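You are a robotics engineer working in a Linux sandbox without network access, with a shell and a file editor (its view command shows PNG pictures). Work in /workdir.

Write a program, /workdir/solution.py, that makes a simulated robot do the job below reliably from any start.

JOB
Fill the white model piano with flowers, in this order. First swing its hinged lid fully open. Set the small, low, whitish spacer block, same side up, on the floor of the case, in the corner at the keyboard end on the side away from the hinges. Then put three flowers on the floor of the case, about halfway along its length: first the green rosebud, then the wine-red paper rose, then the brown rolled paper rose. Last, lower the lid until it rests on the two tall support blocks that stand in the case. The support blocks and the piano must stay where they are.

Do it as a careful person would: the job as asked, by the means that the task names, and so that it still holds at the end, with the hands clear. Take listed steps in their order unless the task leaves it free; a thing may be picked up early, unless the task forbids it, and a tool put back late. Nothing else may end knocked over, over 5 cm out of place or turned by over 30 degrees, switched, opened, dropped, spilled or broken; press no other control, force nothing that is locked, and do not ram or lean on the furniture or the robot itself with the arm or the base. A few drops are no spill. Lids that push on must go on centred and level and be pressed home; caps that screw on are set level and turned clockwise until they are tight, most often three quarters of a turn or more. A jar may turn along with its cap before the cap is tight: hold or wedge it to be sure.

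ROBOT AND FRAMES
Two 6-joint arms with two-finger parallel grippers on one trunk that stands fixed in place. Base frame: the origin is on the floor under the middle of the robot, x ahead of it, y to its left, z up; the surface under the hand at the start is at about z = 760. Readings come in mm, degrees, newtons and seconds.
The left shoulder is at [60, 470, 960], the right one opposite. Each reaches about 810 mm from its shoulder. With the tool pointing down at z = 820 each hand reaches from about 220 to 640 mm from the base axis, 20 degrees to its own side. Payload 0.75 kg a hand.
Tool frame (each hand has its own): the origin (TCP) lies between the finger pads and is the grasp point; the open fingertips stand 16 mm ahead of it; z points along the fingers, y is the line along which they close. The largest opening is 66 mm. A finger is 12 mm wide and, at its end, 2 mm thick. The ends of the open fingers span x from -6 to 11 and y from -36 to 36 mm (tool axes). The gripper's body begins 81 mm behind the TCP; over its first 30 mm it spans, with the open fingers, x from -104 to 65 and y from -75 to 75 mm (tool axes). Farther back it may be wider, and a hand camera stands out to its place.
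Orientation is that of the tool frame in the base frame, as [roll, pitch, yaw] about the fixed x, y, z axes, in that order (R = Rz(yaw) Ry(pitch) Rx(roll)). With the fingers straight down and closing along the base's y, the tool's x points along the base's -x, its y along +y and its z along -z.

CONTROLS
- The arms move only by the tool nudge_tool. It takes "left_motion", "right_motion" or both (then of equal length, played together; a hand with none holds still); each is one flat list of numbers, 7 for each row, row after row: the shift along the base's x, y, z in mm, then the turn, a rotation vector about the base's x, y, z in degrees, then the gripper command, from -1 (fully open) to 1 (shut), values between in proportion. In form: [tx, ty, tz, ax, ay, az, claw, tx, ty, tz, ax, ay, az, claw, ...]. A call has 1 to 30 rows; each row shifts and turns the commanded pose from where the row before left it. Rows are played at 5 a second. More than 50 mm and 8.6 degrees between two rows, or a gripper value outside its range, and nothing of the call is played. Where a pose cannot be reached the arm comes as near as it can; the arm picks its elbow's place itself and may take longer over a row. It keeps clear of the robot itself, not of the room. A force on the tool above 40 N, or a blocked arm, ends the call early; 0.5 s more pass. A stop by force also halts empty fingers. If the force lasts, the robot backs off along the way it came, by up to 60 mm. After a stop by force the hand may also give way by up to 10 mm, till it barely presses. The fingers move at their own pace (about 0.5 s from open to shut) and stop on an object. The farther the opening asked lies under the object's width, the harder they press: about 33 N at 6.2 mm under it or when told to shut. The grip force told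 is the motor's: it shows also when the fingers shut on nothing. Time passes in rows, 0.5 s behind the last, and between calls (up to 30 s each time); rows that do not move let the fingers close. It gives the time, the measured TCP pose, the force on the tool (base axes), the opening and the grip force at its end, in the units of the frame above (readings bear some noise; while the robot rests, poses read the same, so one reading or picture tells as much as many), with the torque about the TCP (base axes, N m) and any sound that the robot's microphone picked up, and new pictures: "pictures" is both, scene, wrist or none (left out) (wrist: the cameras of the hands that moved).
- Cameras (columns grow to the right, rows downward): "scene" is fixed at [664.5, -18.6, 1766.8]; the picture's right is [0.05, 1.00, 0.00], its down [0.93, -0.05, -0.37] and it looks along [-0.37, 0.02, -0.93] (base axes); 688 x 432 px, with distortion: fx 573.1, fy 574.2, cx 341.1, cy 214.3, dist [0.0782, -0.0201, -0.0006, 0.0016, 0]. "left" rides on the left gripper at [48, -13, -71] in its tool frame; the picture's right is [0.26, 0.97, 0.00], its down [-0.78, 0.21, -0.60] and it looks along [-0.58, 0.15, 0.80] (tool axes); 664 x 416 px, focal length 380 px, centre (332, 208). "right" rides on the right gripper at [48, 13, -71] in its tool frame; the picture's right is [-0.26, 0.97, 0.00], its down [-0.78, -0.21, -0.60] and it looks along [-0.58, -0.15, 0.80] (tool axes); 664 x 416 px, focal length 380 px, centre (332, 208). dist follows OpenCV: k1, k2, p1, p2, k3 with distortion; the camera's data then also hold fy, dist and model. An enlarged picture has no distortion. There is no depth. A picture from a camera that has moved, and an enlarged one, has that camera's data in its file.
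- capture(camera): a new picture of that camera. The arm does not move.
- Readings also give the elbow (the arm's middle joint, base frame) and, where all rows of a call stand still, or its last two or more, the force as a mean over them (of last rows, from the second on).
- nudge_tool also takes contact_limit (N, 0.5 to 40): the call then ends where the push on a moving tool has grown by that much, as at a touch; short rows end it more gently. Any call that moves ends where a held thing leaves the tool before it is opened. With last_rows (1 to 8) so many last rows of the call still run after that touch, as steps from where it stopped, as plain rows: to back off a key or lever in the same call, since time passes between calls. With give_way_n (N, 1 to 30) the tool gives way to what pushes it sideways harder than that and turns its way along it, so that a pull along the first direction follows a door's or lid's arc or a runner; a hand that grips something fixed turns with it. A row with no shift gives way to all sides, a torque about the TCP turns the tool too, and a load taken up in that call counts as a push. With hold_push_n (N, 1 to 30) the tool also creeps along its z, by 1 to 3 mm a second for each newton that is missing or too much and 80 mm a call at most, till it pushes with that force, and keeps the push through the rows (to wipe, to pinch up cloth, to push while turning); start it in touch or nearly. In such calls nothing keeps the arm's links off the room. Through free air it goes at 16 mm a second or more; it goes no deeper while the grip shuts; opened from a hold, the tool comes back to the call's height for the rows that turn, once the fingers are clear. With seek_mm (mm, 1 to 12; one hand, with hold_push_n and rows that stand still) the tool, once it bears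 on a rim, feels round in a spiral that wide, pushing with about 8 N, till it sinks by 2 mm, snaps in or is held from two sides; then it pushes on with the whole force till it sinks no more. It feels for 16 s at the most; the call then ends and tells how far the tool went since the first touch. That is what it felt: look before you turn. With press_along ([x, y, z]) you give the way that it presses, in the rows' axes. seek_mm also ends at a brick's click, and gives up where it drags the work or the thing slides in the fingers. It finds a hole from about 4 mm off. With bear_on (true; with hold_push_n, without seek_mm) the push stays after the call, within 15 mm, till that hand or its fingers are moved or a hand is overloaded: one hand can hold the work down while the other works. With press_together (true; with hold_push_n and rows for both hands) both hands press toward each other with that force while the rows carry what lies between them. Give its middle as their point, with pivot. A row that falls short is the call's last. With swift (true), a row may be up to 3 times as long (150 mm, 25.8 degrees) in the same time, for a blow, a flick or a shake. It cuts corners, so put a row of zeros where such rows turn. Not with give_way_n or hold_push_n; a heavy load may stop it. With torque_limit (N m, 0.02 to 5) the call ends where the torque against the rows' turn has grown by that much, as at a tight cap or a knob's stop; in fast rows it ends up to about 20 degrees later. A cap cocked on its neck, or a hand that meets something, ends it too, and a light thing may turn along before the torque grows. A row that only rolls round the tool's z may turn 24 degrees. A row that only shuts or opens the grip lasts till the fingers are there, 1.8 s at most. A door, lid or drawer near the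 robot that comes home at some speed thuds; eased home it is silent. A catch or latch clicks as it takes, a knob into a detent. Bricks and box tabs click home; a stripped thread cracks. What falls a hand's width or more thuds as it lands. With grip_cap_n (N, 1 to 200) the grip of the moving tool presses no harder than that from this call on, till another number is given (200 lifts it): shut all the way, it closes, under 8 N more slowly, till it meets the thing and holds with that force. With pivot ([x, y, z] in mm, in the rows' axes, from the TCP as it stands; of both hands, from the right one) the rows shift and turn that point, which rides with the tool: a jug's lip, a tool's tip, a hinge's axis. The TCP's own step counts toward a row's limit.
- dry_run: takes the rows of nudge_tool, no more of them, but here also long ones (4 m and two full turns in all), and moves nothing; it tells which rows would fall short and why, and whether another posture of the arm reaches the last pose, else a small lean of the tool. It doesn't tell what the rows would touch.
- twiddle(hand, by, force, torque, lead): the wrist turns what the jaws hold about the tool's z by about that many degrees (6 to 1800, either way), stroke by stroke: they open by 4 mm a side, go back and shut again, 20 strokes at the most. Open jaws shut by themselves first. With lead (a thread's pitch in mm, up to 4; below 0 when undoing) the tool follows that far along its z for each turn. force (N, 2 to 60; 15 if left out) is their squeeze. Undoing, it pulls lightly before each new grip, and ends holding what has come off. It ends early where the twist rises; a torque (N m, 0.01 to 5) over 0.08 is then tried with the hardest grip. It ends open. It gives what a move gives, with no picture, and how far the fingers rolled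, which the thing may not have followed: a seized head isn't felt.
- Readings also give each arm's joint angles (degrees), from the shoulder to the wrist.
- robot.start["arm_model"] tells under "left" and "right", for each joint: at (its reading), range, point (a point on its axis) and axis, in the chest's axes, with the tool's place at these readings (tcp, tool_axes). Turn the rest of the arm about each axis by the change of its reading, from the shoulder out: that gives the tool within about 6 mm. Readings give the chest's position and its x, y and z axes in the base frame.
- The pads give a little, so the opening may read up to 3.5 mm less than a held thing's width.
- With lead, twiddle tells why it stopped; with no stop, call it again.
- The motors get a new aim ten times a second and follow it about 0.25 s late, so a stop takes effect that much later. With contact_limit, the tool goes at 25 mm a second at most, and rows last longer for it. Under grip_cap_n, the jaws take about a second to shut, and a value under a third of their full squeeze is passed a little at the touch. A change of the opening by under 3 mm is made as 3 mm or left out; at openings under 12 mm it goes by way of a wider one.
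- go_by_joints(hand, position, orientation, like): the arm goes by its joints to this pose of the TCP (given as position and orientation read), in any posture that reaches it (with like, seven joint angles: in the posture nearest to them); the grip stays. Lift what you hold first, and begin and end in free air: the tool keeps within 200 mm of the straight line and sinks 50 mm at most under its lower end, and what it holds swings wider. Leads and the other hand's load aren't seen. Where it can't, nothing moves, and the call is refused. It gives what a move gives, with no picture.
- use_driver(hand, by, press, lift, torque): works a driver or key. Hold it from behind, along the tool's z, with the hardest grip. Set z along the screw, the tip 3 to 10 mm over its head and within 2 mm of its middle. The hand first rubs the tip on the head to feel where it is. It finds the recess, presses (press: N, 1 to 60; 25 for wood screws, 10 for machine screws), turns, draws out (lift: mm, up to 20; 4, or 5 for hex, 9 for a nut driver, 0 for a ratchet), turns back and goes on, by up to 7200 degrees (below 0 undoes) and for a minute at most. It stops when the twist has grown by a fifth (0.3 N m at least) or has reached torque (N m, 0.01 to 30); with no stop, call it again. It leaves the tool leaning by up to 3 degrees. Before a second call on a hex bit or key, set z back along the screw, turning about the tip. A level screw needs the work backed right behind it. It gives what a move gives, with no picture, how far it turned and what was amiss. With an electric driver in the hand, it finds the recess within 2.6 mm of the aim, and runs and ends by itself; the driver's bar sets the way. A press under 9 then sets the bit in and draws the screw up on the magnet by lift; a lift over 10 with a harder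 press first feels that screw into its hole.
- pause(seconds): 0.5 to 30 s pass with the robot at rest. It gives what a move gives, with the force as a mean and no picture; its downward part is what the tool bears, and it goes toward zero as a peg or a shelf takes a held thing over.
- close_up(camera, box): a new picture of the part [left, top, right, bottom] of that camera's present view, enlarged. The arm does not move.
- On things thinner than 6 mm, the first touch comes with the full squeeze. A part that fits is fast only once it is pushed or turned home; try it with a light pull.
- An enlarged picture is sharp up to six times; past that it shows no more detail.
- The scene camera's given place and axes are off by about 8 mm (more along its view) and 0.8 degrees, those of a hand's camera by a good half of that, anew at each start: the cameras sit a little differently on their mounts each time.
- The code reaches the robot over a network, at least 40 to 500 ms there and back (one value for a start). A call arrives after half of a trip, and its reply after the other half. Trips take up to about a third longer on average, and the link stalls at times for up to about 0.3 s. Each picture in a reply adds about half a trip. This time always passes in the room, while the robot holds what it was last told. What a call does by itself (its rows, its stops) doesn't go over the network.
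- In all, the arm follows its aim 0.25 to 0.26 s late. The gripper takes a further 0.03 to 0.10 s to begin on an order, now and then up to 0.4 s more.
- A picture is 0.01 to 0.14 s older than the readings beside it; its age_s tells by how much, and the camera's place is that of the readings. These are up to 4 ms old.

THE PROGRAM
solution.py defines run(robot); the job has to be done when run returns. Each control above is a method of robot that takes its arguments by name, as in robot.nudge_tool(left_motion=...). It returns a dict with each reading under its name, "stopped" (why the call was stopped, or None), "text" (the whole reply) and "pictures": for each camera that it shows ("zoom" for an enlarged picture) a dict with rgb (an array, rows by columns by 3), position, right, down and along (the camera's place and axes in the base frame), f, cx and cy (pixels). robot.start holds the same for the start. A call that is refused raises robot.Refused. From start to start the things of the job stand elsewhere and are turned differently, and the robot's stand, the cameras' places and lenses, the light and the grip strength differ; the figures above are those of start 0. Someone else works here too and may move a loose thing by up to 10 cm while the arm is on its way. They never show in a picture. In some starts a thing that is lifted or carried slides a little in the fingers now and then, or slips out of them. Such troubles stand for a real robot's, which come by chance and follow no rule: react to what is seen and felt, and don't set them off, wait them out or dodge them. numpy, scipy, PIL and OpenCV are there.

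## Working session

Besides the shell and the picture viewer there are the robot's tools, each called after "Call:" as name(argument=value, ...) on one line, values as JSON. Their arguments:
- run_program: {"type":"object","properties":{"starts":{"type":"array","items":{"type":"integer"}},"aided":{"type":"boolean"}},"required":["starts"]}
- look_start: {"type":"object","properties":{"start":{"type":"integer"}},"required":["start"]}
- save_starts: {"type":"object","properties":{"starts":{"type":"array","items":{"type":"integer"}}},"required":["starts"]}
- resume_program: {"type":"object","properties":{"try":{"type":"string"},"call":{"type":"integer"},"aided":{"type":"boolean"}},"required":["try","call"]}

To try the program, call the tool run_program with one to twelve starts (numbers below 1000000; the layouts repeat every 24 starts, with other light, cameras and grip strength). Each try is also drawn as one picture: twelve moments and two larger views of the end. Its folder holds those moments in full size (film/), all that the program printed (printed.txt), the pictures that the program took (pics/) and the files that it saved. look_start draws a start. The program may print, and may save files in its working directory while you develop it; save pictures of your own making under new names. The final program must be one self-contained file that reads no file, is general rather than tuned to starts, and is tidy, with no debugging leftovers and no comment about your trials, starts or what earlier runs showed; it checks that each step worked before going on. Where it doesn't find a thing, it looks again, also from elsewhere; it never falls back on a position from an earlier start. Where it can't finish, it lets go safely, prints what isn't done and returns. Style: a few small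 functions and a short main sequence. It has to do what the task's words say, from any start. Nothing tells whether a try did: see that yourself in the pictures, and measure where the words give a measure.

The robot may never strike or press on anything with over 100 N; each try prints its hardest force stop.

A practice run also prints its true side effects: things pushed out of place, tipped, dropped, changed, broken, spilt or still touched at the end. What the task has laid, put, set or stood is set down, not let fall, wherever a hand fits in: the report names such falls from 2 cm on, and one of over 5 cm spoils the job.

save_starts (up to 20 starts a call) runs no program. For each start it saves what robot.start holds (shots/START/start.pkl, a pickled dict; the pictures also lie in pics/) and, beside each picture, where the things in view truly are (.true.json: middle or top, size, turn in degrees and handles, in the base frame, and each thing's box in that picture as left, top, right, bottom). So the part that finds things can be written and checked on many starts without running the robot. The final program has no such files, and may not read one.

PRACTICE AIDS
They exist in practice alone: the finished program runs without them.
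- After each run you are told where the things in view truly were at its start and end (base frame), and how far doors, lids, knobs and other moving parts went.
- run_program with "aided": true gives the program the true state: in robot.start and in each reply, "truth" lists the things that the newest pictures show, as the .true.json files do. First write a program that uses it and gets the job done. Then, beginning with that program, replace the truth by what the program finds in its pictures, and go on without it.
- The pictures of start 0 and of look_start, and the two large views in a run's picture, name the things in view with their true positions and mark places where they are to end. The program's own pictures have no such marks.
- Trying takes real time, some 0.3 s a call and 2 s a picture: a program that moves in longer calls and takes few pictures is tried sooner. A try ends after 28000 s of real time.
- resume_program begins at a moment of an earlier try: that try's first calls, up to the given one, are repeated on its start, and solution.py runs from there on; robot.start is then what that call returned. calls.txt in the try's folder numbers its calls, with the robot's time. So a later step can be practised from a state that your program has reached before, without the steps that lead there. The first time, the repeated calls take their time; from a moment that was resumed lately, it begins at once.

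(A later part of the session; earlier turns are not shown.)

```bash
cd /workdir; cat src/10_base.py src/20_room.py
```

```text
"""Fill the model piano with flowers.

All places are in the piano's frame, in mm: the origin lies on the table under
the piano's middle, x points away from the hinges, y from the keyboard to the
tail and z up. The scene camera finds that frame from the lid's outline and maps
the table's grain. Each hand finds its true pose from that grain and learns from
it how its readings err. A hand's pose is that of the point between its fingertips.
"""
from collections import namedtuple
from functools import partial
from itertools import accumulate, islice, product

import cv2
import numpy as np
from scipy.ndimage import map_coordinates
from scipy.optimize import differential_evolution, least_squares
from scipy.spatial.transform import Rotation

# The piano's shape. The lid's outline is given as (distance from the hinge, y).
HINGE = np.array([-78.3, 0.0, 97.0])
FLOOR, RIM = 75.0, 97.0
LID_SHUT, LID_OPEN, LID_WIDTH = 12.0, 96.0, 152.6
LID = np.array([
    (0, -88.3), (152.6, -88.3), (152.6, -48), (151.5, -42), (148, -35.5), (142, -30),
    (133, -24), (124, -17), (118, -10), (115, -4), (114, 3), (114, 60), (113, 72),
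    (110, 84), (105, 95), (98, 104), (90, 111), (80, 115), (68, 117.5), (53, 118.3),
    (40, 117), (28, 113.5), (17, 107), (8, 98), (2.5, 88), (0.3, 78)])
HINGE_TABS = [(-15, -55), (-15, -43), (-15, 37), (-15, 49)]
CASE, WALL = LID + HINGE[:2], 3.3
KEYBOARD = np.array([(-77, -117), (75, -117), (75, -88), (-77, -88)])
SUPPORTS, SUPPORT = [(2.3, -58.7), (2.3, 62.2)], (28.0, 23.5, 36.0)

# The robot's build.
TABLE_IN_BASE = 760.0
UPPER_ARM, FOREARM, KINK = 305.85, 300.0, np.radians(11.23)
TIP_FROM_TCP = np.array([3.3, 0.0, 16.0])
TIP_FROM_WRIST = TIP_FROM_TCP + [0, 0, 199.7]
WIDEST = 66.0
# The hand's body: from and to along its x, half width, from and to behind the fingertips.
HAND_BOXES = [(-33, 33, 75, 87, 115), (-107, 0, 25, 95, 140), (0, 62, 35, 80, 120), (-35, 35, 35, 87, 260)]
JOINT_LOW = np.radians([-110, -40, 36, -110, 14, -168])
JOINT_HIGH = np.radians([110, 66, 150, 110, 120, 168])
JOINT_SLACK = np.radians([0.1, 1.08, 0.35, 0.06, 0.14, 0.08])

# Handling: the distance from which a hand looks before it closes in, the room that is
# ample round it, and the opening and least tilt with which it swings the lid.
HOVER, AMPLE, LID_JAWS, LID_TILT = 45.0, 9.0, 52.0, 38

# The maps of the table: a fine one of its grain and a coarse one of its top.
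CELL, MAP_CORNER, MAP_SIZE = 0.6, np.array([-450.0, -240.0]), (1280, 960)
TOP_CELL, TOP_CORNER, TOP_SIZE = 3.0, np.array([-480.0, -345.0]), (300, 240)
UP = np.array([0.0, 0.0, 1.0])


class Trouble(Exception):
    """A step did not work."""


# ---------------------------------------------------------------- geometry

def turn(vector):
    return cv2.Rodrigues(np.asarray(vector, float))[0]


def turn_vector(matrix):
    return Rotation.from_matrix(matrix).as_rotvec()


def about_y(angle):
    return turn([0, angle, 0])


def about_z(angle):
    return turn([0, 0, angle])


def hand_axes(yaw, lean=0.0, bank=0.0):
    """Fingers down, the camera on the side of yaw; lean tips the fingers away
    from the camera's side and bank tips them along their closing line (degrees)."""
    upright = Rotation.from_euler("ZYX", [yaw, lean, bank], degrees=True)
    return upright.as_matrix() @ np.diag([1.0, -1.0, -1.0])


def lid_axes(angle):
    """Columns: outward along the lid, along the hinge, out of the lid's top."""
    return about_y(-np.radians(angle))


def along_outline(polygon, step):
    """Points along an anticlockwise polygon, and their outward normals."""
    points, normals = [], []
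    for a, b in zip(polygon, np.roll(polygon, -1, 0)):
        length = np.linalg.norm(b - a)
        count = max(1, round(length / step))
        points += [a + (b - a) * (i + 0.5) / count for i in range(count)]
        normals += [np.array([b[1] - a[1], a[0] - b[0]]) / length] * count
    return np.array(points), np.array(normals)


def at_height(points, z):
    points = np.asarray(points, float)[..., :2]
    return np.concatenate([points, np.full_like(points[..., :1], z)], -1)


def lid_edge(angle, step):
    points, normals = along_outline(LID, step)
    axes = lid_axes(angle)
    return HINGE + at_height(points, 3) @ axes.T, at_height(normals, 0) @ axes.T


# ---------------------------------------------------------------- pictures

class View:
    """A picture with its camera's place and axes (rows: right, down, along)."""

    def __init__(self, picture, place=None, axes=None):
        self.lens = np.array([[picture["f"], 0, picture["cx"] - 0.5],
                              [0, picture.get("fy", picture["f"]), picture["cy"] - 0.5],
                              [0, 0, 1]])
        self.rgb = np.ascontiguousarray(picture["rgb"], np.uint8)
        if picture.get("dist") is not None:
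            self.rgb = cv2.undistort(self.rgb, self.lens, np.array(picture["dist"], float))
        self.size = np.array(self.rgb.shape[1::-1])
        told = np.array([picture["right"], picture["down"], picture["along"]])
        self.place = np.array(picture["position"] if place is None else place, float)
        self.axes = Rotation.from_matrix(told).as_matrix() if axes is None else axes

    def project(self, points):
        q = (np.asarray(points, float) - self.place) @ (self.lens @ self.axes).T
        return q[..., :2] / np.maximum(q[..., 2:], 1e-3)

    def shows(self, points):
        pixels = self.project(points)
        return ((pixels > 1) & (pixels < self.size - 2)).all(-1)

    def locate(self, pixels, z):
        """Where the rays through these pixels reach the height z."""
        rays = at_height(pixels, 1) @ np.linalg.inv(self.lens).T @ self.axes
        return self.place + rays * (z - self.place[2]) / rays[..., 2:]

    def colours(self, points):
        """The picture's colours at a two-dimensional array of points."""
        pixels = np.clip(self.project(points), -9, 9999).astype(np.float32)
        return cv2.remap(self.rgb, pixels, None, cv2.INTER_CUBIC, borderMode=cv2.BORDER_REPLICATE)

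    def from_above(self, corner, size, z, cell=CELL):
        """The picture laid onto the level z (columns x, rows y), and where it is valid."""
        grid = at_height(corner + cell * np.indices(size).T, z)
        return self.colours(grid), self.shows(grid)


def blur(image, sigma):
    return cv2.GaussianBlur(image, (0, 0), sigma)


def lightness(rgb):
    return np.log(cv2.cvtColor(rgb, cv2.COLOR_RGB2GRAY).astype(np.float32) + 8)


def grain(rgb):
    """The fine pattern of a surface, freed of light and shade."""
    light = lightness(rgb)
    fine = blur(light, 1.2) - blur(light, 4)
    return fine / np.sqrt(blur(fine * fine, 5) + 1e-5)


# ---------------------------------------------------------------- piano and table

def search_piano(view):
    """The piano's rough place and turn in the base frame, from the lid's outline."""
    corner, size, cell = np.array([100.0, -600.0]), (400, 480), 2.5
    level = TABLE_IN_BASE + RIM + 16
    rgb, valid = view.from_above(corner, size, level, cell)
    slope = np.dstack(np.gradient(blur(lightness(rgb), 1.5))[::-1])
    slope *= valid[..., None] / (np.linalg.norm(slope, axis=2, keepdims=True) + 0.03)
    points, normals = lid_edge(LID_SHUT, 4)
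    slant = view.axes[2, :2] / view.axes[2, 2]
    best = (-np.inf,)
    for yaw in np.radians(np.arange(0, 360, 3)):
        p, n = points @ about_z(yaw).T, normals @ about_z(yaw).T
        spots = p[:, :2] - (p[:, 2:] + TABLE_IN_BASE - level) * slant
        columns, rows = (np.round(spots / cell).astype(int) + 64).T
        pattern = np.zeros((129, 129, 2), np.float32)
        pattern[rows, columns] = -n[:, :2]
        _, score, _, spot = cv2.minMaxLoc(cv2.matchTemplate(slope, pattern, cv2.TM_CCORR))
        if score > best[0]:
            best = score, at_height(corner + cell * (np.array(spot) + 64), TABLE_IN_BASE), yaw
    return best[1], about_z(best[2])


def align_to_lid(view):
    """Shift and turn the view's camera till the shut lid's outline fits its picture.
    Returns the share of the outline that lies on an edge."""
    (points, normals), steps = lid_edge(LID_SHUT, 2), np.arange(-100, 101) / 4
    middle, rows = points.mean(0), np.arange(len(points))
    effects = np.c_[normals[:, :2], (normals * (points - middle)).sum(1), np.cross(points, normals)[:, 2]]
    for spread in np.outer((1, 0.15), (7, 7, 0.04, 0.05)):
        grey = view.colours(points[:, None] + normals[:, None] * steps[:, None]).mean(2)
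        fall = -np.gradient(cv2.GaussianBlur(grey, (13, 1), 2), axis=1) / np.median(grey[:, :80])
        edges = np.tanh(np.sqrt(fall.clip(0) / 0.03))

        def under(x):
            return map_coordinates(edges, [rows, 100 - 4 * effects @ x], order=1)

        x = differential_evolution(lambda x: -under(x).mean(), np.c_[-spread, spread],
                                   strategy="rand1bin", popsize=25, tol=1e-3, seed=0, polish=False).x
        view.place = about_z(x[3]) @ (view.place + x[2] * (view.place - middle)) + at_height(x, 0)
        view.axes = view.axes @ about_z(x[3]).T
    return (under(x) > 0.35).mean()


def camera_from(points, pixels, view):
    """The camera place and axes, near the view's, that show the points at these pixels."""
    _, spin, shift = cv2.solvePnP(points, pixels, view.lens, None,
                                  turn_vector(view.axes).reshape(3, 1),
                                  (-view.axes @ view.place).reshape(3, 1), True)
    return (-turn(spin).T @ shift).ravel(), turn(spin)


def summit(before, top, after):
    return 0.5 * (before - after) / min(before - 2 * top + after, -1e-6)


class TableMap:
    """The table's grain as the scene camera sees it."""

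    def __init__(self, views):
        self.grain = np.zeros(MAP_SIZE[::-1], np.float32)
        for view in views:
            rgb, valid = view.from_above(MAP_CORNER, MAP_SIZE, 0)
            self.grain[valid] = grain(rgb)[valid]

    def matches(self, view, reach, step, least, half=16):
        """Points of the table and the view's pixels that show them."""
        rgb, valid = view.from_above(MAP_CORNER, MAP_SIZE, 0)
        seen, rim, pairs = grain(rgb), half + reach, []
        valid = cv2.erode((valid & (self.grain != 0)).astype(np.uint8), np.ones((2 * half,) * 2))
        below = (view.place[:2] - MAP_CORNER) / CELL
        for y in range(rim, MAP_SIZE[1] - rim, step):
            for x in range(rim, MAP_SIZE[0] - rim, step):
                if not valid[y, x] or CELL * np.hypot(*(below - (x, y))) > 2 * view.place[2]:
                    continue
                fit = cv2.matchTemplate(self.grain[y - rim:y + rim, x - rim:x + rim],
                                        seen[y - half:y + half, x - half:x + half],
                                        cv2.TM_CCOEFF_NORMED)
                _, top, _, (i, j) = cv2.minMaxLoc(fit)
                if top > least and 0 < min(i, j) and max(i, j) < 2 * reach:
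                    pairs.append([(x + i - reach + summit(*fit[j, i - 1:i + 2]),
                                   y + j - reach + summit(*fit[j - 1:j + 2, i])), (x, y)])
        pairs = at_height(MAP_CORNER + CELL * np.reshape(pairs, (-1, 2, 2)), 0)
        return pairs[:, 0], view.project(pairs[:, 1])

    def register(self, view, twists=(0,)):
        """Give the view its true camera pose. Returns the matches, or None if it can't."""
        place, axes = view.place, view.axes
        step = int(np.clip(place[2] / 8, 12, 30))
        for twist in twists:
            view.place, view.axes = place, axes @ about_z(np.radians(twist))
            for reach, least, slack in ((70, 0.4, 1.5), (8, 0.55, 0.6), (3, 0.65, 0.4)):
                points, pixels = self.matches(view, reach, step, least)
                if len(points) < 12:
                    break
                _, agree = cv2.findHomography(view.locate(pixels, 0)[:, :2], points[:, :2],
                                              cv2.RANSAC, slack)
                if agree is None or agree.sum() < (10 if reach > 3 else 20):
                    break
                points, pixels = points[agree.ravel() > 0], pixels[agree.ravel() > 0]
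                view.place, view.axes = camera_from(points, pixels, view)
                if np.linalg.norm(view.place - place) > 80:
                    break
            else:
                return points, pixels
        view.place, view.axes = place, axes
        return None


class TableTop:
    """Where the table's top is and where it is bare, by its colour in the scene camera's view."""

    def __init__(self, view):
        grid = at_height(TOP_CORNER + TOP_CELL * np.indices(TOP_SIZE).T, 0)
        tint, shown = tints(view.colours(grid), 0.8), in_sight(view, grid, LID_SHUT)
        tint -= np.median(tint[shown & (np.linalg.norm(grid, axis=2) < 160)], axis=0)
        other = (np.abs(tint[..., :2].sum(2)) > 0.17) | (np.abs(tint[..., 2]) > 0.8)
        bare = cv2.medianBlur((~(shown & other)).astype(np.uint8), 3)
        self.rooms = TOP_CELL * cv2.distanceTransform(bare, cv2.DIST_L2, 5)
        self.mask = cv2.morphologyEx(bare, cv2.MORPH_CLOSE,
                                     cv2.getStructuringElement(cv2.MORPH_ELLIPSE, (25, 25))) > 0

    @staticmethod
    def cells(points):
        cells = np.clip(np.round((points[..., :2] - TOP_CORNER) / TOP_CELL), 0, np.subtract(TOP_SIZE, 1))
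        return cells[..., 1].astype(int), cells[..., 0].astype(int)

    def holds(self, points):
        return self.mask[self.cells(points)]

    def bare_round(self, points):
        return self.rooms[self.cells(points)]


class Scene:
    """The fixed camera, placed in the piano's frame."""

    def __init__(self, robot):
        self.robot = robot
        for _ in range(3):
            self.whole = View(robot.capture(camera="scene")["pictures"]["scene"])
            told_place, told_axes = self.whole.place, self.whole.axes
            origin, axes = search_piano(self.whole)
            self.whole.place, self.whole.axes = (told_place - origin) @ axes, told_axes @ axes
            self.lid_view = self.look_at((-10, 10, RIM + 16))
            if self.align() > 0.55:
                break
        else:
            raise Trouble("the piano was not found")
        self.base_axes = self.whole.axes.T @ told_axes
        self.base_place = self.whole.place - self.base_axes @ told_place
        self.base_place[2] = -TABLE_IN_BASE
        self.tiles = list(self.survey())
        self.table, self.top = TableMap(self.tiles), TableTop(self.whole)

    def align(self):
        share = align_to_lid(self.lid_view)
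        self.whole.place, self.whole.axes = self.lid_view.place, self.lid_view.axes
        return share

    def look_at(self, point, cell=CELL):
        """A close-up round the point, with pixels of about this size."""
        whole = self.whole
        depth = (point - whole.place) @ whole.axes[2]
        size = np.round(whole.size / np.clip(depth / whole.lens[0, 0] / cell, 1, 6))
        corner = np.clip(np.round(whole.project(point) - size / 2), 0, whole.size - size)
        reply = self.robot.close_up(camera="scene", box=[int(v) for v in (*corner, *(corner + size))])
        return View(reply["pictures"]["zoom"], whole.place, whole.axes)

    def survey(self):
        """Close-ups of the table all round the piano."""
        for x in (170, 0, -170, -320):
            for y in (-70, 110):
                yield self.look_at((x, y, 0))

    def level(self, hand_views):
        """Take out the camera's tilt: only a level map agrees with the hands' pictures."""
        place = self.whole.place
        found = [(view, self.table.register(view, (0, -4, 4, -8, 8))) for view in hand_views]

        def misfit(tilt):
            errors = [0.1 * tilt]
            for view, (points, pixels) in (pair for pair in found if pair[1]):
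                rays = (points - place) @ turn(np.radians([*tilt, 0])).T
                points = place - rays * place[2] / rays[:, 2:]
                view.place, view.axes = camera_from(points, pixels, view)
                errors.append((view.project(points) - pixels).ravel())
            return np.concatenate(errors)

        level = misfit(np.zeros(2))
        slopes = np.column_stack([misfit(step) - level for step in np.eye(2)])
        tilt = np.linalg.lstsq(slopes, -level, rcond=None)[0]
        righting = turn(np.radians([*tilt, 0]))
        self.lid_view.place, self.lid_view.axes = righting @ place, self.whole.axes @ righting.T
        self.align()
        for tile in self.tiles:
            tile.place, tile.axes = self.whole.place, self.whole.axes
        self.table, self.top = TableMap(self.tiles), TableTop(self.whole)


# ---------------------------------------------------------------- things and room

# size: length, width and height. hue: redness and yellowness against the ground.
# tips: the fingertips' height in the grasp. squeeze: the grip's force; the flowers are frail.
# parting: how much the fingers open to let go. goal: where it goes.
Kind = namedtuple("Kind", "name size hue tips squeeze parting goal")
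SPACER = Kind("spacer block", (28, 23.5, 16), None, 5.3, 10, 7, (41, -55))
BUD = Kind("green rosebud", (26, 26, 26), (0.0, 0.28), 6, 3, 12, (-39, -22))
RED = Kind("wine-red paper rose", (39, 29, 28), (0.25, 0.06), 3.7, 1, 14, (-31, 22))
ROLLED = Kind("rolled paper rose", (24, 24, 15), (0.08, 0.23), 5, 4, 9, (-8, -8))
KINDS = (SPACER, BUD, RED, ROLLED)

# Where a thing's middle may end: in the case's corner, or halfway along it.
CORNER, HALFWAY = ((31, -74), (58, -45)), ((-66, -35), (2, 41))

# foot: the point under its middle. yaw: the direction of its length, in degrees.
Thing = namedtuple("Thing", "kind foot yaw")


def in_place(thing):
    low, high = CORNER if thing.kind is SPACER else HALFWAY
    return thing.foot[2] == FLOOR and (low < thing.foot[:2]).all() and (thing.foot[:2] < high).all()


def prism(polygon, low, high, step=4.0):
    """Points on the sides of an upright prism."""
    ring = along_outline(np.array(polygon, float), step)[0]
    return np.vstack([at_height(ring, z) for z in np.arange(high, low, -12.0)])


def rectangle(middle, length, width, yaw=0.0):
    corners = np.array([(-1, -1), (1, -1), (1, 1), (-1, 1)]) * (length, width) / 2
    return middle[:2] + corners @ about_z(np.radians(yaw))[:2, :2].T


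def inside(polygon, points):
    """Whether points lie within a polygon, seen from above."""
    x, y, crossings = points[..., 0], points[..., 1], 0
    for (x0, y0), (x1, y1) in zip(polygon, np.roll(polygon, -1, 0)):
        if y0 != y1:
            crossings = crossings + (((y0 > y) != (y1 > y)) & (x < x0 + (y - y0) * (x1 - x0) / (y1 - y0)))
    return crossings % 2 == 1


def piano_points(lid_angle):
    """Points on the case, keyboard, support blocks and lid."""
    grid = np.mgrid[0:LID_WIDTH:8, -88:120:8].reshape(2, -1).T
    sheet = np.vstack([grid[inside(LID, grid)], along_outline(LID, 4)[0], HINGE_TABS])
    outer, normals = along_outline(CASE, 3)
    return np.vstack([
        prism(CASE, 30, RIM, 6), at_height(outer - WALL * normals, RIM),
        at_height(outer - WALL * normals, FLOOR + 10), prism(KEYBOARD, 30, FLOOR + 10, 6),
        *[prism(rectangle(np.array(middle), *SUPPORT[:2]), FLOOR, FLOOR + SUPPORT[2]) for middle in SUPPORTS],
        *[HINGE + at_height(sheet, face) @ lid_axes(lid_angle).T for face in (0, 6)]])


def thing_points(thing):
    length, width, height = thing.kind.size
    if thing.kind is SPACER:
        return prism(rectangle(thing.foot, length, width, thing.yaw), thing.foot[2], thing.foot[2] + height)
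    angles = np.radians(np.arange(0, 360, 15))
    ring = np.c_[length * np.cos(angles), width * np.sin(angles)] / 2
    shell = np.vstack([at_height(ring * size, height * level) for size, level in ((1, 0.3), (1, 0.7), (0.6, 1))])
    return thing.foot + shell @ about_z(np.radians(thing.yaw)).T
```

```bash
cd /workdir; cat src/25_sight.py src/30_arm.py
```

```text
# ---------------------------------------------------------------- seeing things

def in_sight(view, points, lid_angle):
    """Whether the view shows these points, over the table or in the case, past the piano."""
    rays, shown = view.place - points, view.shows(points)

    def at_level(z):
        return points + rays * (z - points[..., 2:]) / rays[..., 2:]

    if points[..., 2].mean() >= FLOOR:
        shown &= inside(CASE, points) & inside(CASE, at_level(RIM))
        for middle in SUPPORTS:
            shown &= ~inside(rectangle(middle, *SUPPORT[:2]), at_level(FLOOR + SUPPORT[2]))
    else:
        for outline, z in ((CASE, RIM), (CASE, FLOOR), (CASE, 50), (KEYBOARD, FLOOR), (KEYBOARD, 50)):
            if view.place[2] > z + 5:
                shown &= ~inside(outline * 1.03, at_level(z))
    eye, spots = (view.place - HINGE) @ lid_axes(lid_angle), (points - HINGE) @ lid_axes(lid_angle)
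    share = spots[..., 2:] / (spots[..., 2:] - eye[2])
    return shown & ~(inside(LID, spots + share * (eye - spots)) & (spots[..., 2] * eye[2] < 0))


def tints(rgb, sigma=1.5):
    """Redness, yellowness and lightness."""
    red, green, blue = cv2.split(np.log(blur(rgb.astype(np.float32), sigma) + 8))
    return np.dstack([red - green, green - blue, green])


def square_grid(half):
    return np.mgrid[-half:half + 1, -half:half + 1].T


def flower_scores(tint, shown, hue):
    """How much each pixel has of the hue, and how like a round patch of it its surroundings are."""
    radii = np.linalg.norm(square_grid(22), axis=2)
    disc, ring = radii <= 12, (radii > 16) & (radii < 22)
    share = shown * np.clip(tint[..., :2] @ hue / (hue @ hue) * 3 - 0.6, 0, 1)
    mean = cv2.filter2D(tint * shown[..., None], -1, disc / disc.sum())
    off_hue = np.arctan2(mean[..., 1], mean[..., 0]) - np.arctan2(hue[1], hue[0])
    roundness = cv2.filter2D(share, -1, disc / disc.sum() - 1.5 * ring / ring.sum())
    return share, roundness * np.exp(-(off_hue / 0.27) ** 4)


def find_flower(view, kind, foot, reach, visible):
    """What is most like the flower within reach of foot: (likeness, Thing)."""
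    middle = foot + UP * kind.size[2] / 2
    for span in (reach, 8):
        offsets = square_grid(span + 22)
        facing = Rotation.align_vectors([view.place - middle], [UP])[0].as_matrix()
        grid = middle + offsets @ facing[:, :2].T
        level = view.locate(view.project(grid), middle[2])
        shown = visible(level)
        if shown.sum() < 600:
            return 0.0, None
        tint = tints(view.colours(grid))
        tint -= np.median(tint[shown & (tint[..., 2] > np.percentile(tint[shown, 2], 70) - 0.7)], axis=0)
        share, score = flower_scores(tint, shown, np.array(kind.hue))
        score *= np.abs(offsets).max(2) <= span
        body = (np.linalg.norm(offsets - offsets.reshape(-1, 2)[score.argmax()], axis=2) < 20) & (share > 0.5)
        if score.max() < 0.15 or body.sum() < 100:
            return 0.0, None
        moments = cv2.moments(cv2.convexHull(level[body][:, :2].astype(np.float32)))
        middle = np.array([moments["m10"] / moments["m00"], moments["m01"] / moments["m00"], middle[2]])
    yaw = np.degrees(np.arctan2(2 * moments["mu11"], moments["mu20"] - moments["mu02"])) / 2
    return score.max(), Thing(kind, at_height(middle, foot[2]), yaw)


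def rectangle_scores(light, a, b):
    """How sharp the edges of a rectangle with these half sides are round each pixel, and how smooth it is within."""
    down, across = np.abs(np.gradient(blur(light, 0.8)))
    ends, sides = cv2.blur(across, (1, 2 * b - 5)), cv2.blur(down, (2 * a - 5, 1))
    edges = np.roll(ends, a, 1) * np.roll(ends, -a, 1) * np.roll(sides, b, 0) * np.roll(sides, -b, 0)
    return np.abs(edges) ** 0.25 / (10 * cv2.blur(across + down, (2 * a - 7, 2 * b - 7)) + 0.1)


def find_block(view, kind, foot, reach, visible):
    """What is most like the block's top within reach of foot: (likeness, Thing)."""
    (length, width, height), yaw = kind.size, 0
    for cell, span, twists in ((1.0, reach, np.r_[0:180:6]), (0.5, 3, np.r_[-6:7:1.5, 84:97:1.5])):
        shown, options = visible(foot + at_height(square_grid(span), height)), []
        if not shown.any():
            return 0.0, None
        offsets = at_height(cell * square_grid(round((1.42 * span + 18) / cell)), height)
        for angle in yaw + twists:
            grid = foot + offsets @ about_z(np.radians(angle)).T
            score = rectangle_scores(lightness(view.colours(grid)), round(length / 2 / cell), round(width / 2 / cell))
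            cells = np.clip(np.round(grid - foot).astype(int) + span + 1, 0, 2 * span + 2)
            score *= np.pad(shown, 1)[cells[..., 1], cells[..., 0]]
            options.append((score.max(), grid.reshape(-1, 3)[score.argmax()], angle))
        likeness, top, yaw = max(options, key=lambda option: option[0])
        foot = at_height(top, foot[2])
    return likeness, Thing(kind, foot, yaw)


def lid_angle_in(view, expected):
    """The angle at which the lid's outline lies best on the edges in the view."""
    slopes = np.dstack(np.gradient(blur(lightness(view.rgb), 1.2))[::-1])
    outline, normals = along_outline(LID, 2)
    free, quarter = outline[:, 0] > 40, np.array([[0, 1], [-1, 0]])
    outline, onward = outline[free], (outline + normals @ quarter)[free]

    def fit(angle, face):
        points, nexts = (HINGE + at_height(p, face) @ lid_axes(angle).T for p in (outline, onward))
        shown = view.shows(points)
        pixels = view.project(points[shown])
        across = (view.project(nexts[shown]) - pixels) @ quarter
        columns, rows = np.round(pixels).astype(int).T
        return np.sqrt(np.abs((slopes[rows, columns] * across).sum(1)) / np.linalg.norm(across, axis=1)).sum()

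    return max(np.arange(LID_SHUT - 1, LID_OPEN + 1.6, 0.25),
               key=lambda angle: (fit(angle, 0) + fit(angle, 3)) * (1.2 if abs(angle - expected) < 2 else 1))


# ---------------------------------------------------------------- arms

def forward(q):
    """The hand's pose, seen from the shoulder, at these joint angles."""
    forearm = about_z(q[0]) @ about_y(q[1] + q[2])
    wrist = UPPER_ARM * about_z(q[0]) @ about_y(q[1] + KINK)[:, 2] + FOREARM * forearm[:, 2]
    axes = forearm @ about_z(q[3]) @ about_y(q[4]) @ about_z(q[5])
    return wrist + axes @ TIP_FROM_WRIST, axes


def inverse(place, axes):
    """The joint angles for a pose seen from the shoulder; a straight arm if it is too far."""
    wrist = place - axes @ TIP_FROM_WRIST
    bend = np.arccos(np.clip((wrist @ wrist - UPPER_ARM ** 2 - FOREARM ** 2)
                             / (2 * UPPER_ARM * FOREARM), -1, 1))
    waist = np.arctan2(wrist[1], wrist[0])
    upper = (np.arctan2(np.hypot(*wrist[:2]), wrist[2])
             - np.arctan2(FOREARM * np.sin(bend), UPPER_ARM + FOREARM * np.cos(bend)))
    rest = (about_z(waist) @ about_y(upper + bend)).T @ axes
    return np.array([waist, upper - KINK, bend + KINK, np.arctan2(rest[1, 2], rest[0, 2]),
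                     np.arccos(np.clip(rest[2, 2], -1, 1)), np.arctan2(rest[2, 1], -rest[2, 0])])


def sag(q):
    """How far the arm's weight pulls its joints past their command."""
    forearm = FOREARM * np.sin(q[1] + q[2])
    reach = UPPER_ARM * np.sin(q[1] + KINK) + forearm
    return np.radians([0, 2.7 * reach, 1.5 * forearm, 0, 0, 0]) / 1000


def swing(start, end):
    """A path on which all joints turn evenly."""
    poses = [forward(q) for q in np.linspace(start, end, 9)]
    rows = max(max(np.linalg.norm(b[0] - a[0]) / 35, np.linalg.norm(turn_vector(b[1] @ a[1].T)) / 0.125)
               for a, b in zip(poses, poses[1:]))
    return list(np.linspace(start, end, int(8 * rows) + 2)[1:])


def fingertip_pixels(views):
    """The inner corners of the open fingertips: the fingers alone are dark in every view."""
    grey = np.max([cv2.cvtColor(view.rgb, cv2.COLOR_RGB2GRAY) for view in views], axis=0)
    grey = cv2.resize(blur(grey, 0.7), None, fx=4, fy=4, interpolation=cv2.INTER_CUBIC)
    dark = (grey < 0.55 * np.median(grey[:len(grey) // 3])).astype(np.uint8)
    outlines = cv2.findContours(dark, cv2.RETR_EXTERNAL, cv2.CHAIN_APPROX_NONE)[0]
    fingers = sorted((o[:, 0] for o in sorted(outlines, key=cv2.contourArea)[-2:]),
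                     key=lambda o: o[:, 0].mean())
    corners = [o[np.argmax(o @ (inward, -1))] for o, inward in zip(fingers, (0.8, -0.8))]
    return (np.array(corners) + 0.5) / 4 - 0.5


class Arm:
    """One arm, with a model of how its true pose differs from its readings."""

    # Spread of: joint offsets, the shoulder's shift and turn, the camera's shift and turn.
    DOUBT = np.r_[[0.05] * 6, [12] * 3, [0.008] * 3, [1.0] * 3, [0.008] * 3]

    def __init__(self, robot, side):
        self.robot, self.side = robot, side
        self.shoulder_in_base = np.add(robot.start["chest position"],
                                       robot.start["arm_model"][side]["point"][1])
        self.shoulder, self.axes, self.scene = self.shoulder_in_base, np.eye(3), None
        self.errors, self.sightings = np.zeros(len(self.DOUBT)), []
        self.read(robot.start)
        self.first_joints = self.aim = self.joints
        self.opening, self.load, self.calibrated = WIDEST, None, False
        camera, (place, axes) = View(robot.start["pictures"][side]), self.pose()
        self.mount, self.mount_axes = (camera.place - place) @ axes, camera.axes @ axes
        self.rest = inverse(np.array([300, -0.06 * self.shoulder[1], 140]), hand_axes(180))

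    def read(self, reply):
        axes = Rotation.from_euler("xyz", reply[self.side + "_orientation"], degrees=True).as_matrix()
        tip = reply[self.side + "_position"] + axes @ TIP_FROM_TCP
        self.joints = inverse(tip - self.shoulder_in_base, axes)
        self.width = reply[self.side + "_width"]

    def enter(self, scene):
        """From now on, work in the piano's frame."""
        self.shoulder = scene.base_place + scene.base_axes @ self.shoulder_in_base
        self.axes, self.scene = scene.base_axes, scene

    def pose(self, joints=None, errors=None):
        e = self.errors if errors is None else errors
        place, axes = forward((self.joints if joints is None else joints) + e[:6])
        base = self.axes @ turn(e[9:12])
        return self.shoulder + e[6:9] + base @ place, base @ axes

    def solve(self, place, axes, spare=0.0):
        """The joint readings that give this pose, or None if it is out of reach."""
        e = self.errors
        base = self.axes @ turn(e[9:12])
        joints = inverse((place - self.shoulder - e[6:9]) @ base, base.T @ axes) - e[:6]
        return joints if ((JOINT_LOW + spare < joints) & (joints < JOINT_HIGH - spare)).all() else None

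    def reaches(self, *poses):
        return all(self.solve(*pose, spare=0.07) is not None for pose in poses)

    def clearance(self, points, joints, opening):
        """The least distance from the hand and forearm to the points or the table."""
        place, axes = self.pose(joints)
        x, y, back = ((points - place) @ axes).T
        y, back = np.abs(y), -back
        gaps = [np.max([opening / 2 - y, (y - opening / 2 - 2 - np.minimum(0.45 * back, 25)) * 0.91, -back,
                        (x - 5 - 0.3 * back) * 0.95, (-x - 5 - 0.38 * back) * 0.93, back - 90], 0).min()]
        for x0, x1, half, near, far in HAND_BOXES:
            gaps.append(np.max([x0 - x, x - x1, y - half, near - back, back - far], 0).min())
            gaps.append(place[2] + min(x0 * axes[2, 0], x1 * axes[2, 0])
                        - half * abs(axes[2, 1]) - near * axes[2, 2])
        forearm = self.axes @ about_z(joints[0]) @ about_y(joints[1] + joints[2])[:, 2]
        offsets = points - place + axes @ TIP_FROM_WRIST
        offsets -= np.clip(offsets @ forearm, -FOREARM, 0)[:, None] * forearm
        return min(*gaps, np.linalg.norm(offsets, axis=1).min() - 45)

    def camera(self, joints, errors):
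        place, axes = self.pose(joints, errors)
        return (place + axes @ (self.mount + errors[12:15]),
                self.mount_axes @ (axes @ turn(errors[15:18])).T)

    def first_view(self):
        return View(self.robot.start["pictures"][self.side],
                    *self.camera(self.first_joints, self.errors))

    def learn(self, view, joints):
        """Find the view's true pose on the table's map and refit the arm's errors."""
        if not self.scene.table.register(view, (0,) if self.sightings else (0, -4, 4, -8, 8)):
            return False
        self.sightings.append((joints, view.place, view.axes))
        self.refit()
        return True

    def refit(self):
        def misfit(errors):
            parts = [errors / self.DOUBT]
            for age, (q, true_place, true_axes) in enumerate(self.sightings[:-25:-1]):
                place, axes = self.camera(q, errors)
                skew = axes.T @ true_axes
                twist = (skew - skew.T)[(2, 0, 1), (1, 2, 0)] / 2
                parts.append(np.r_[place - true_place, 300 * twist] * (2.5 if age == 0 else 1.2))
            return np.concatenate(parts)

        self.errors = least_squares(misfit, self.errors, x_scale=self.DOUBT, loss="soft_l1",
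                                    f_scale=3, max_nfev=15).x

    def look(self):
        """A picture from the hand's camera, with its true pose."""
        reply = self.robot.nudge_tool(**{self.side + "_motion": [0] * 6 + [self.claw()]},
                                      pictures="wrist")
        self.read(reply)
        view = View(reply["pictures"][self.side], *self.camera(self.joints, self.errors))
        self.learn(view, self.joints)
        return view

    def find_mount(self, views):
        """Measure where the camera sits from where it shows the open fingertips."""
        rays = at_height(fingertip_pixels(views), 1) @ np.linalg.inv(views[0].lens).T @ self.mount_axes
        across = [np.eye(3) - np.outer(ray, ray) / (ray @ ray) for ray in rays]
        corners = [(5, -self.width / 2, 0), (5, self.width / 2, 0)]
        mount, misfit = np.linalg.lstsq(np.vstack(across), np.concatenate(
            [a @ corner for a, corner in zip(across, corners)]), rcond=None)[:2]
        if misfit.sum() > 2 or np.linalg.norm(mount - self.mount) > 25:
            return False
        self.mount = mount
        self.refit()
        return True

    def claw(self):
        return float(1 - 2 * np.clip(self.opening, 0, WIDEST) / WIDEST)

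    def send(self, rows, **options):
        for first in range(0, len(rows), 30):
            motion = [float(v) for row in rows[first:first + 30] for v in (*row, self.claw())]
            reply = self.robot.nudge_tool(**{self.side + "_motion": motion}, **options)
            self.read(reply)
            if reply["stopped"]:
                self.aim = self.joints
                raise Trouble(f"the {self.side} arm was stopped: {reply['stopped']}")

    def grip(self, opening, force):
        self.opening = opening
        self.send(np.zeros((2 if opening else 10, 6)), grip_cap_n=force)

    def let_go(self):
        self.grip(self.width + self.load.kind.parting, self.load.kind.squeeze)
        self.load = None

    def follow(self, path):
        """Go through these joint readings. The command runs ahead of each moving joint
        by its friction, and comes back at the end so that the arm does not creep on."""
        path = np.array([self.joints, *path])
        ways = list(accumulate(np.diff(path, axis=0) / 0.002, lambda a, b: np.clip(a + b, -1, 1), initial=0))
        aims = list(path[1:] + JOINT_SLACK * ways[1:])
        poses = [forward(q - sag(q)) for q in [self.aim, *aims, *aims[-1:] * 3, path[-1]]]
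        rows = []
        for (p0, axes0), (p1, axes1) in zip(poses, poses[1:]):
            row = np.r_[p1 - p0 - (axes1 - axes0) @ TIP_FROM_TCP,
                        np.degrees(turn_vector(axes1 @ axes0.T))]
            parts = int(max(np.linalg.norm(row[:3]) / 49, np.linalg.norm(row[3:]) / 8.5)) + 1
            rows += [row / parts] * parts
        self.send(rows)
        slid = (np.abs(ways[-1]) == 1) & ((self.joints - path[0]) * ways[-1] > 0.001)
        self.aim = np.where(slid, self.joints, path[-1])

    def slide(self, *poses, step=10.0):
        """Go in straight lines through these poses."""
        path = []
        for (p0, axes0), (p1, axes1) in zip((self.pose(), *poses), poses):
            spin = turn_vector(axes1 @ axes0.T)
            for t in np.linspace(0, 1, int(np.linalg.norm(p1 - p0) / step) + 2)[1:]:
                path.append(self.solve(p0 + t * (p1 - p0), turn(t * spin) @ axes0))
        if any(joints is None for joints in path):
            raise Trouble(f"the {self.side} arm cannot reach its goal")
        self.follow(path)

    def settle(self, pose, within):
        """Correct the hand's pose: roughly with the whole arm, which moves in jerks, then with the wrist alone."""
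        for _ in range(5):
            place, axes = self.pose()
            x, y, depth = (pose[0] - place) @ axes
            if abs(depth) > within + 1.5 or np.hypot(x, y) > 7:
                self.slide(pose)
            elif np.hypot(x, y) > within:
                swivelled = axes @ turn(np.array([-y, x, 0]) / TIP_FROM_WRIST[2])
                self.slide((place + (swivelled - axes) @ TIP_FROM_WRIST, swivelled))
        if np.linalg.norm(self.pose()[0] - pose[0]) > 9:
            raise Trouble(f"the {self.side} hand does not get to its goal")
```

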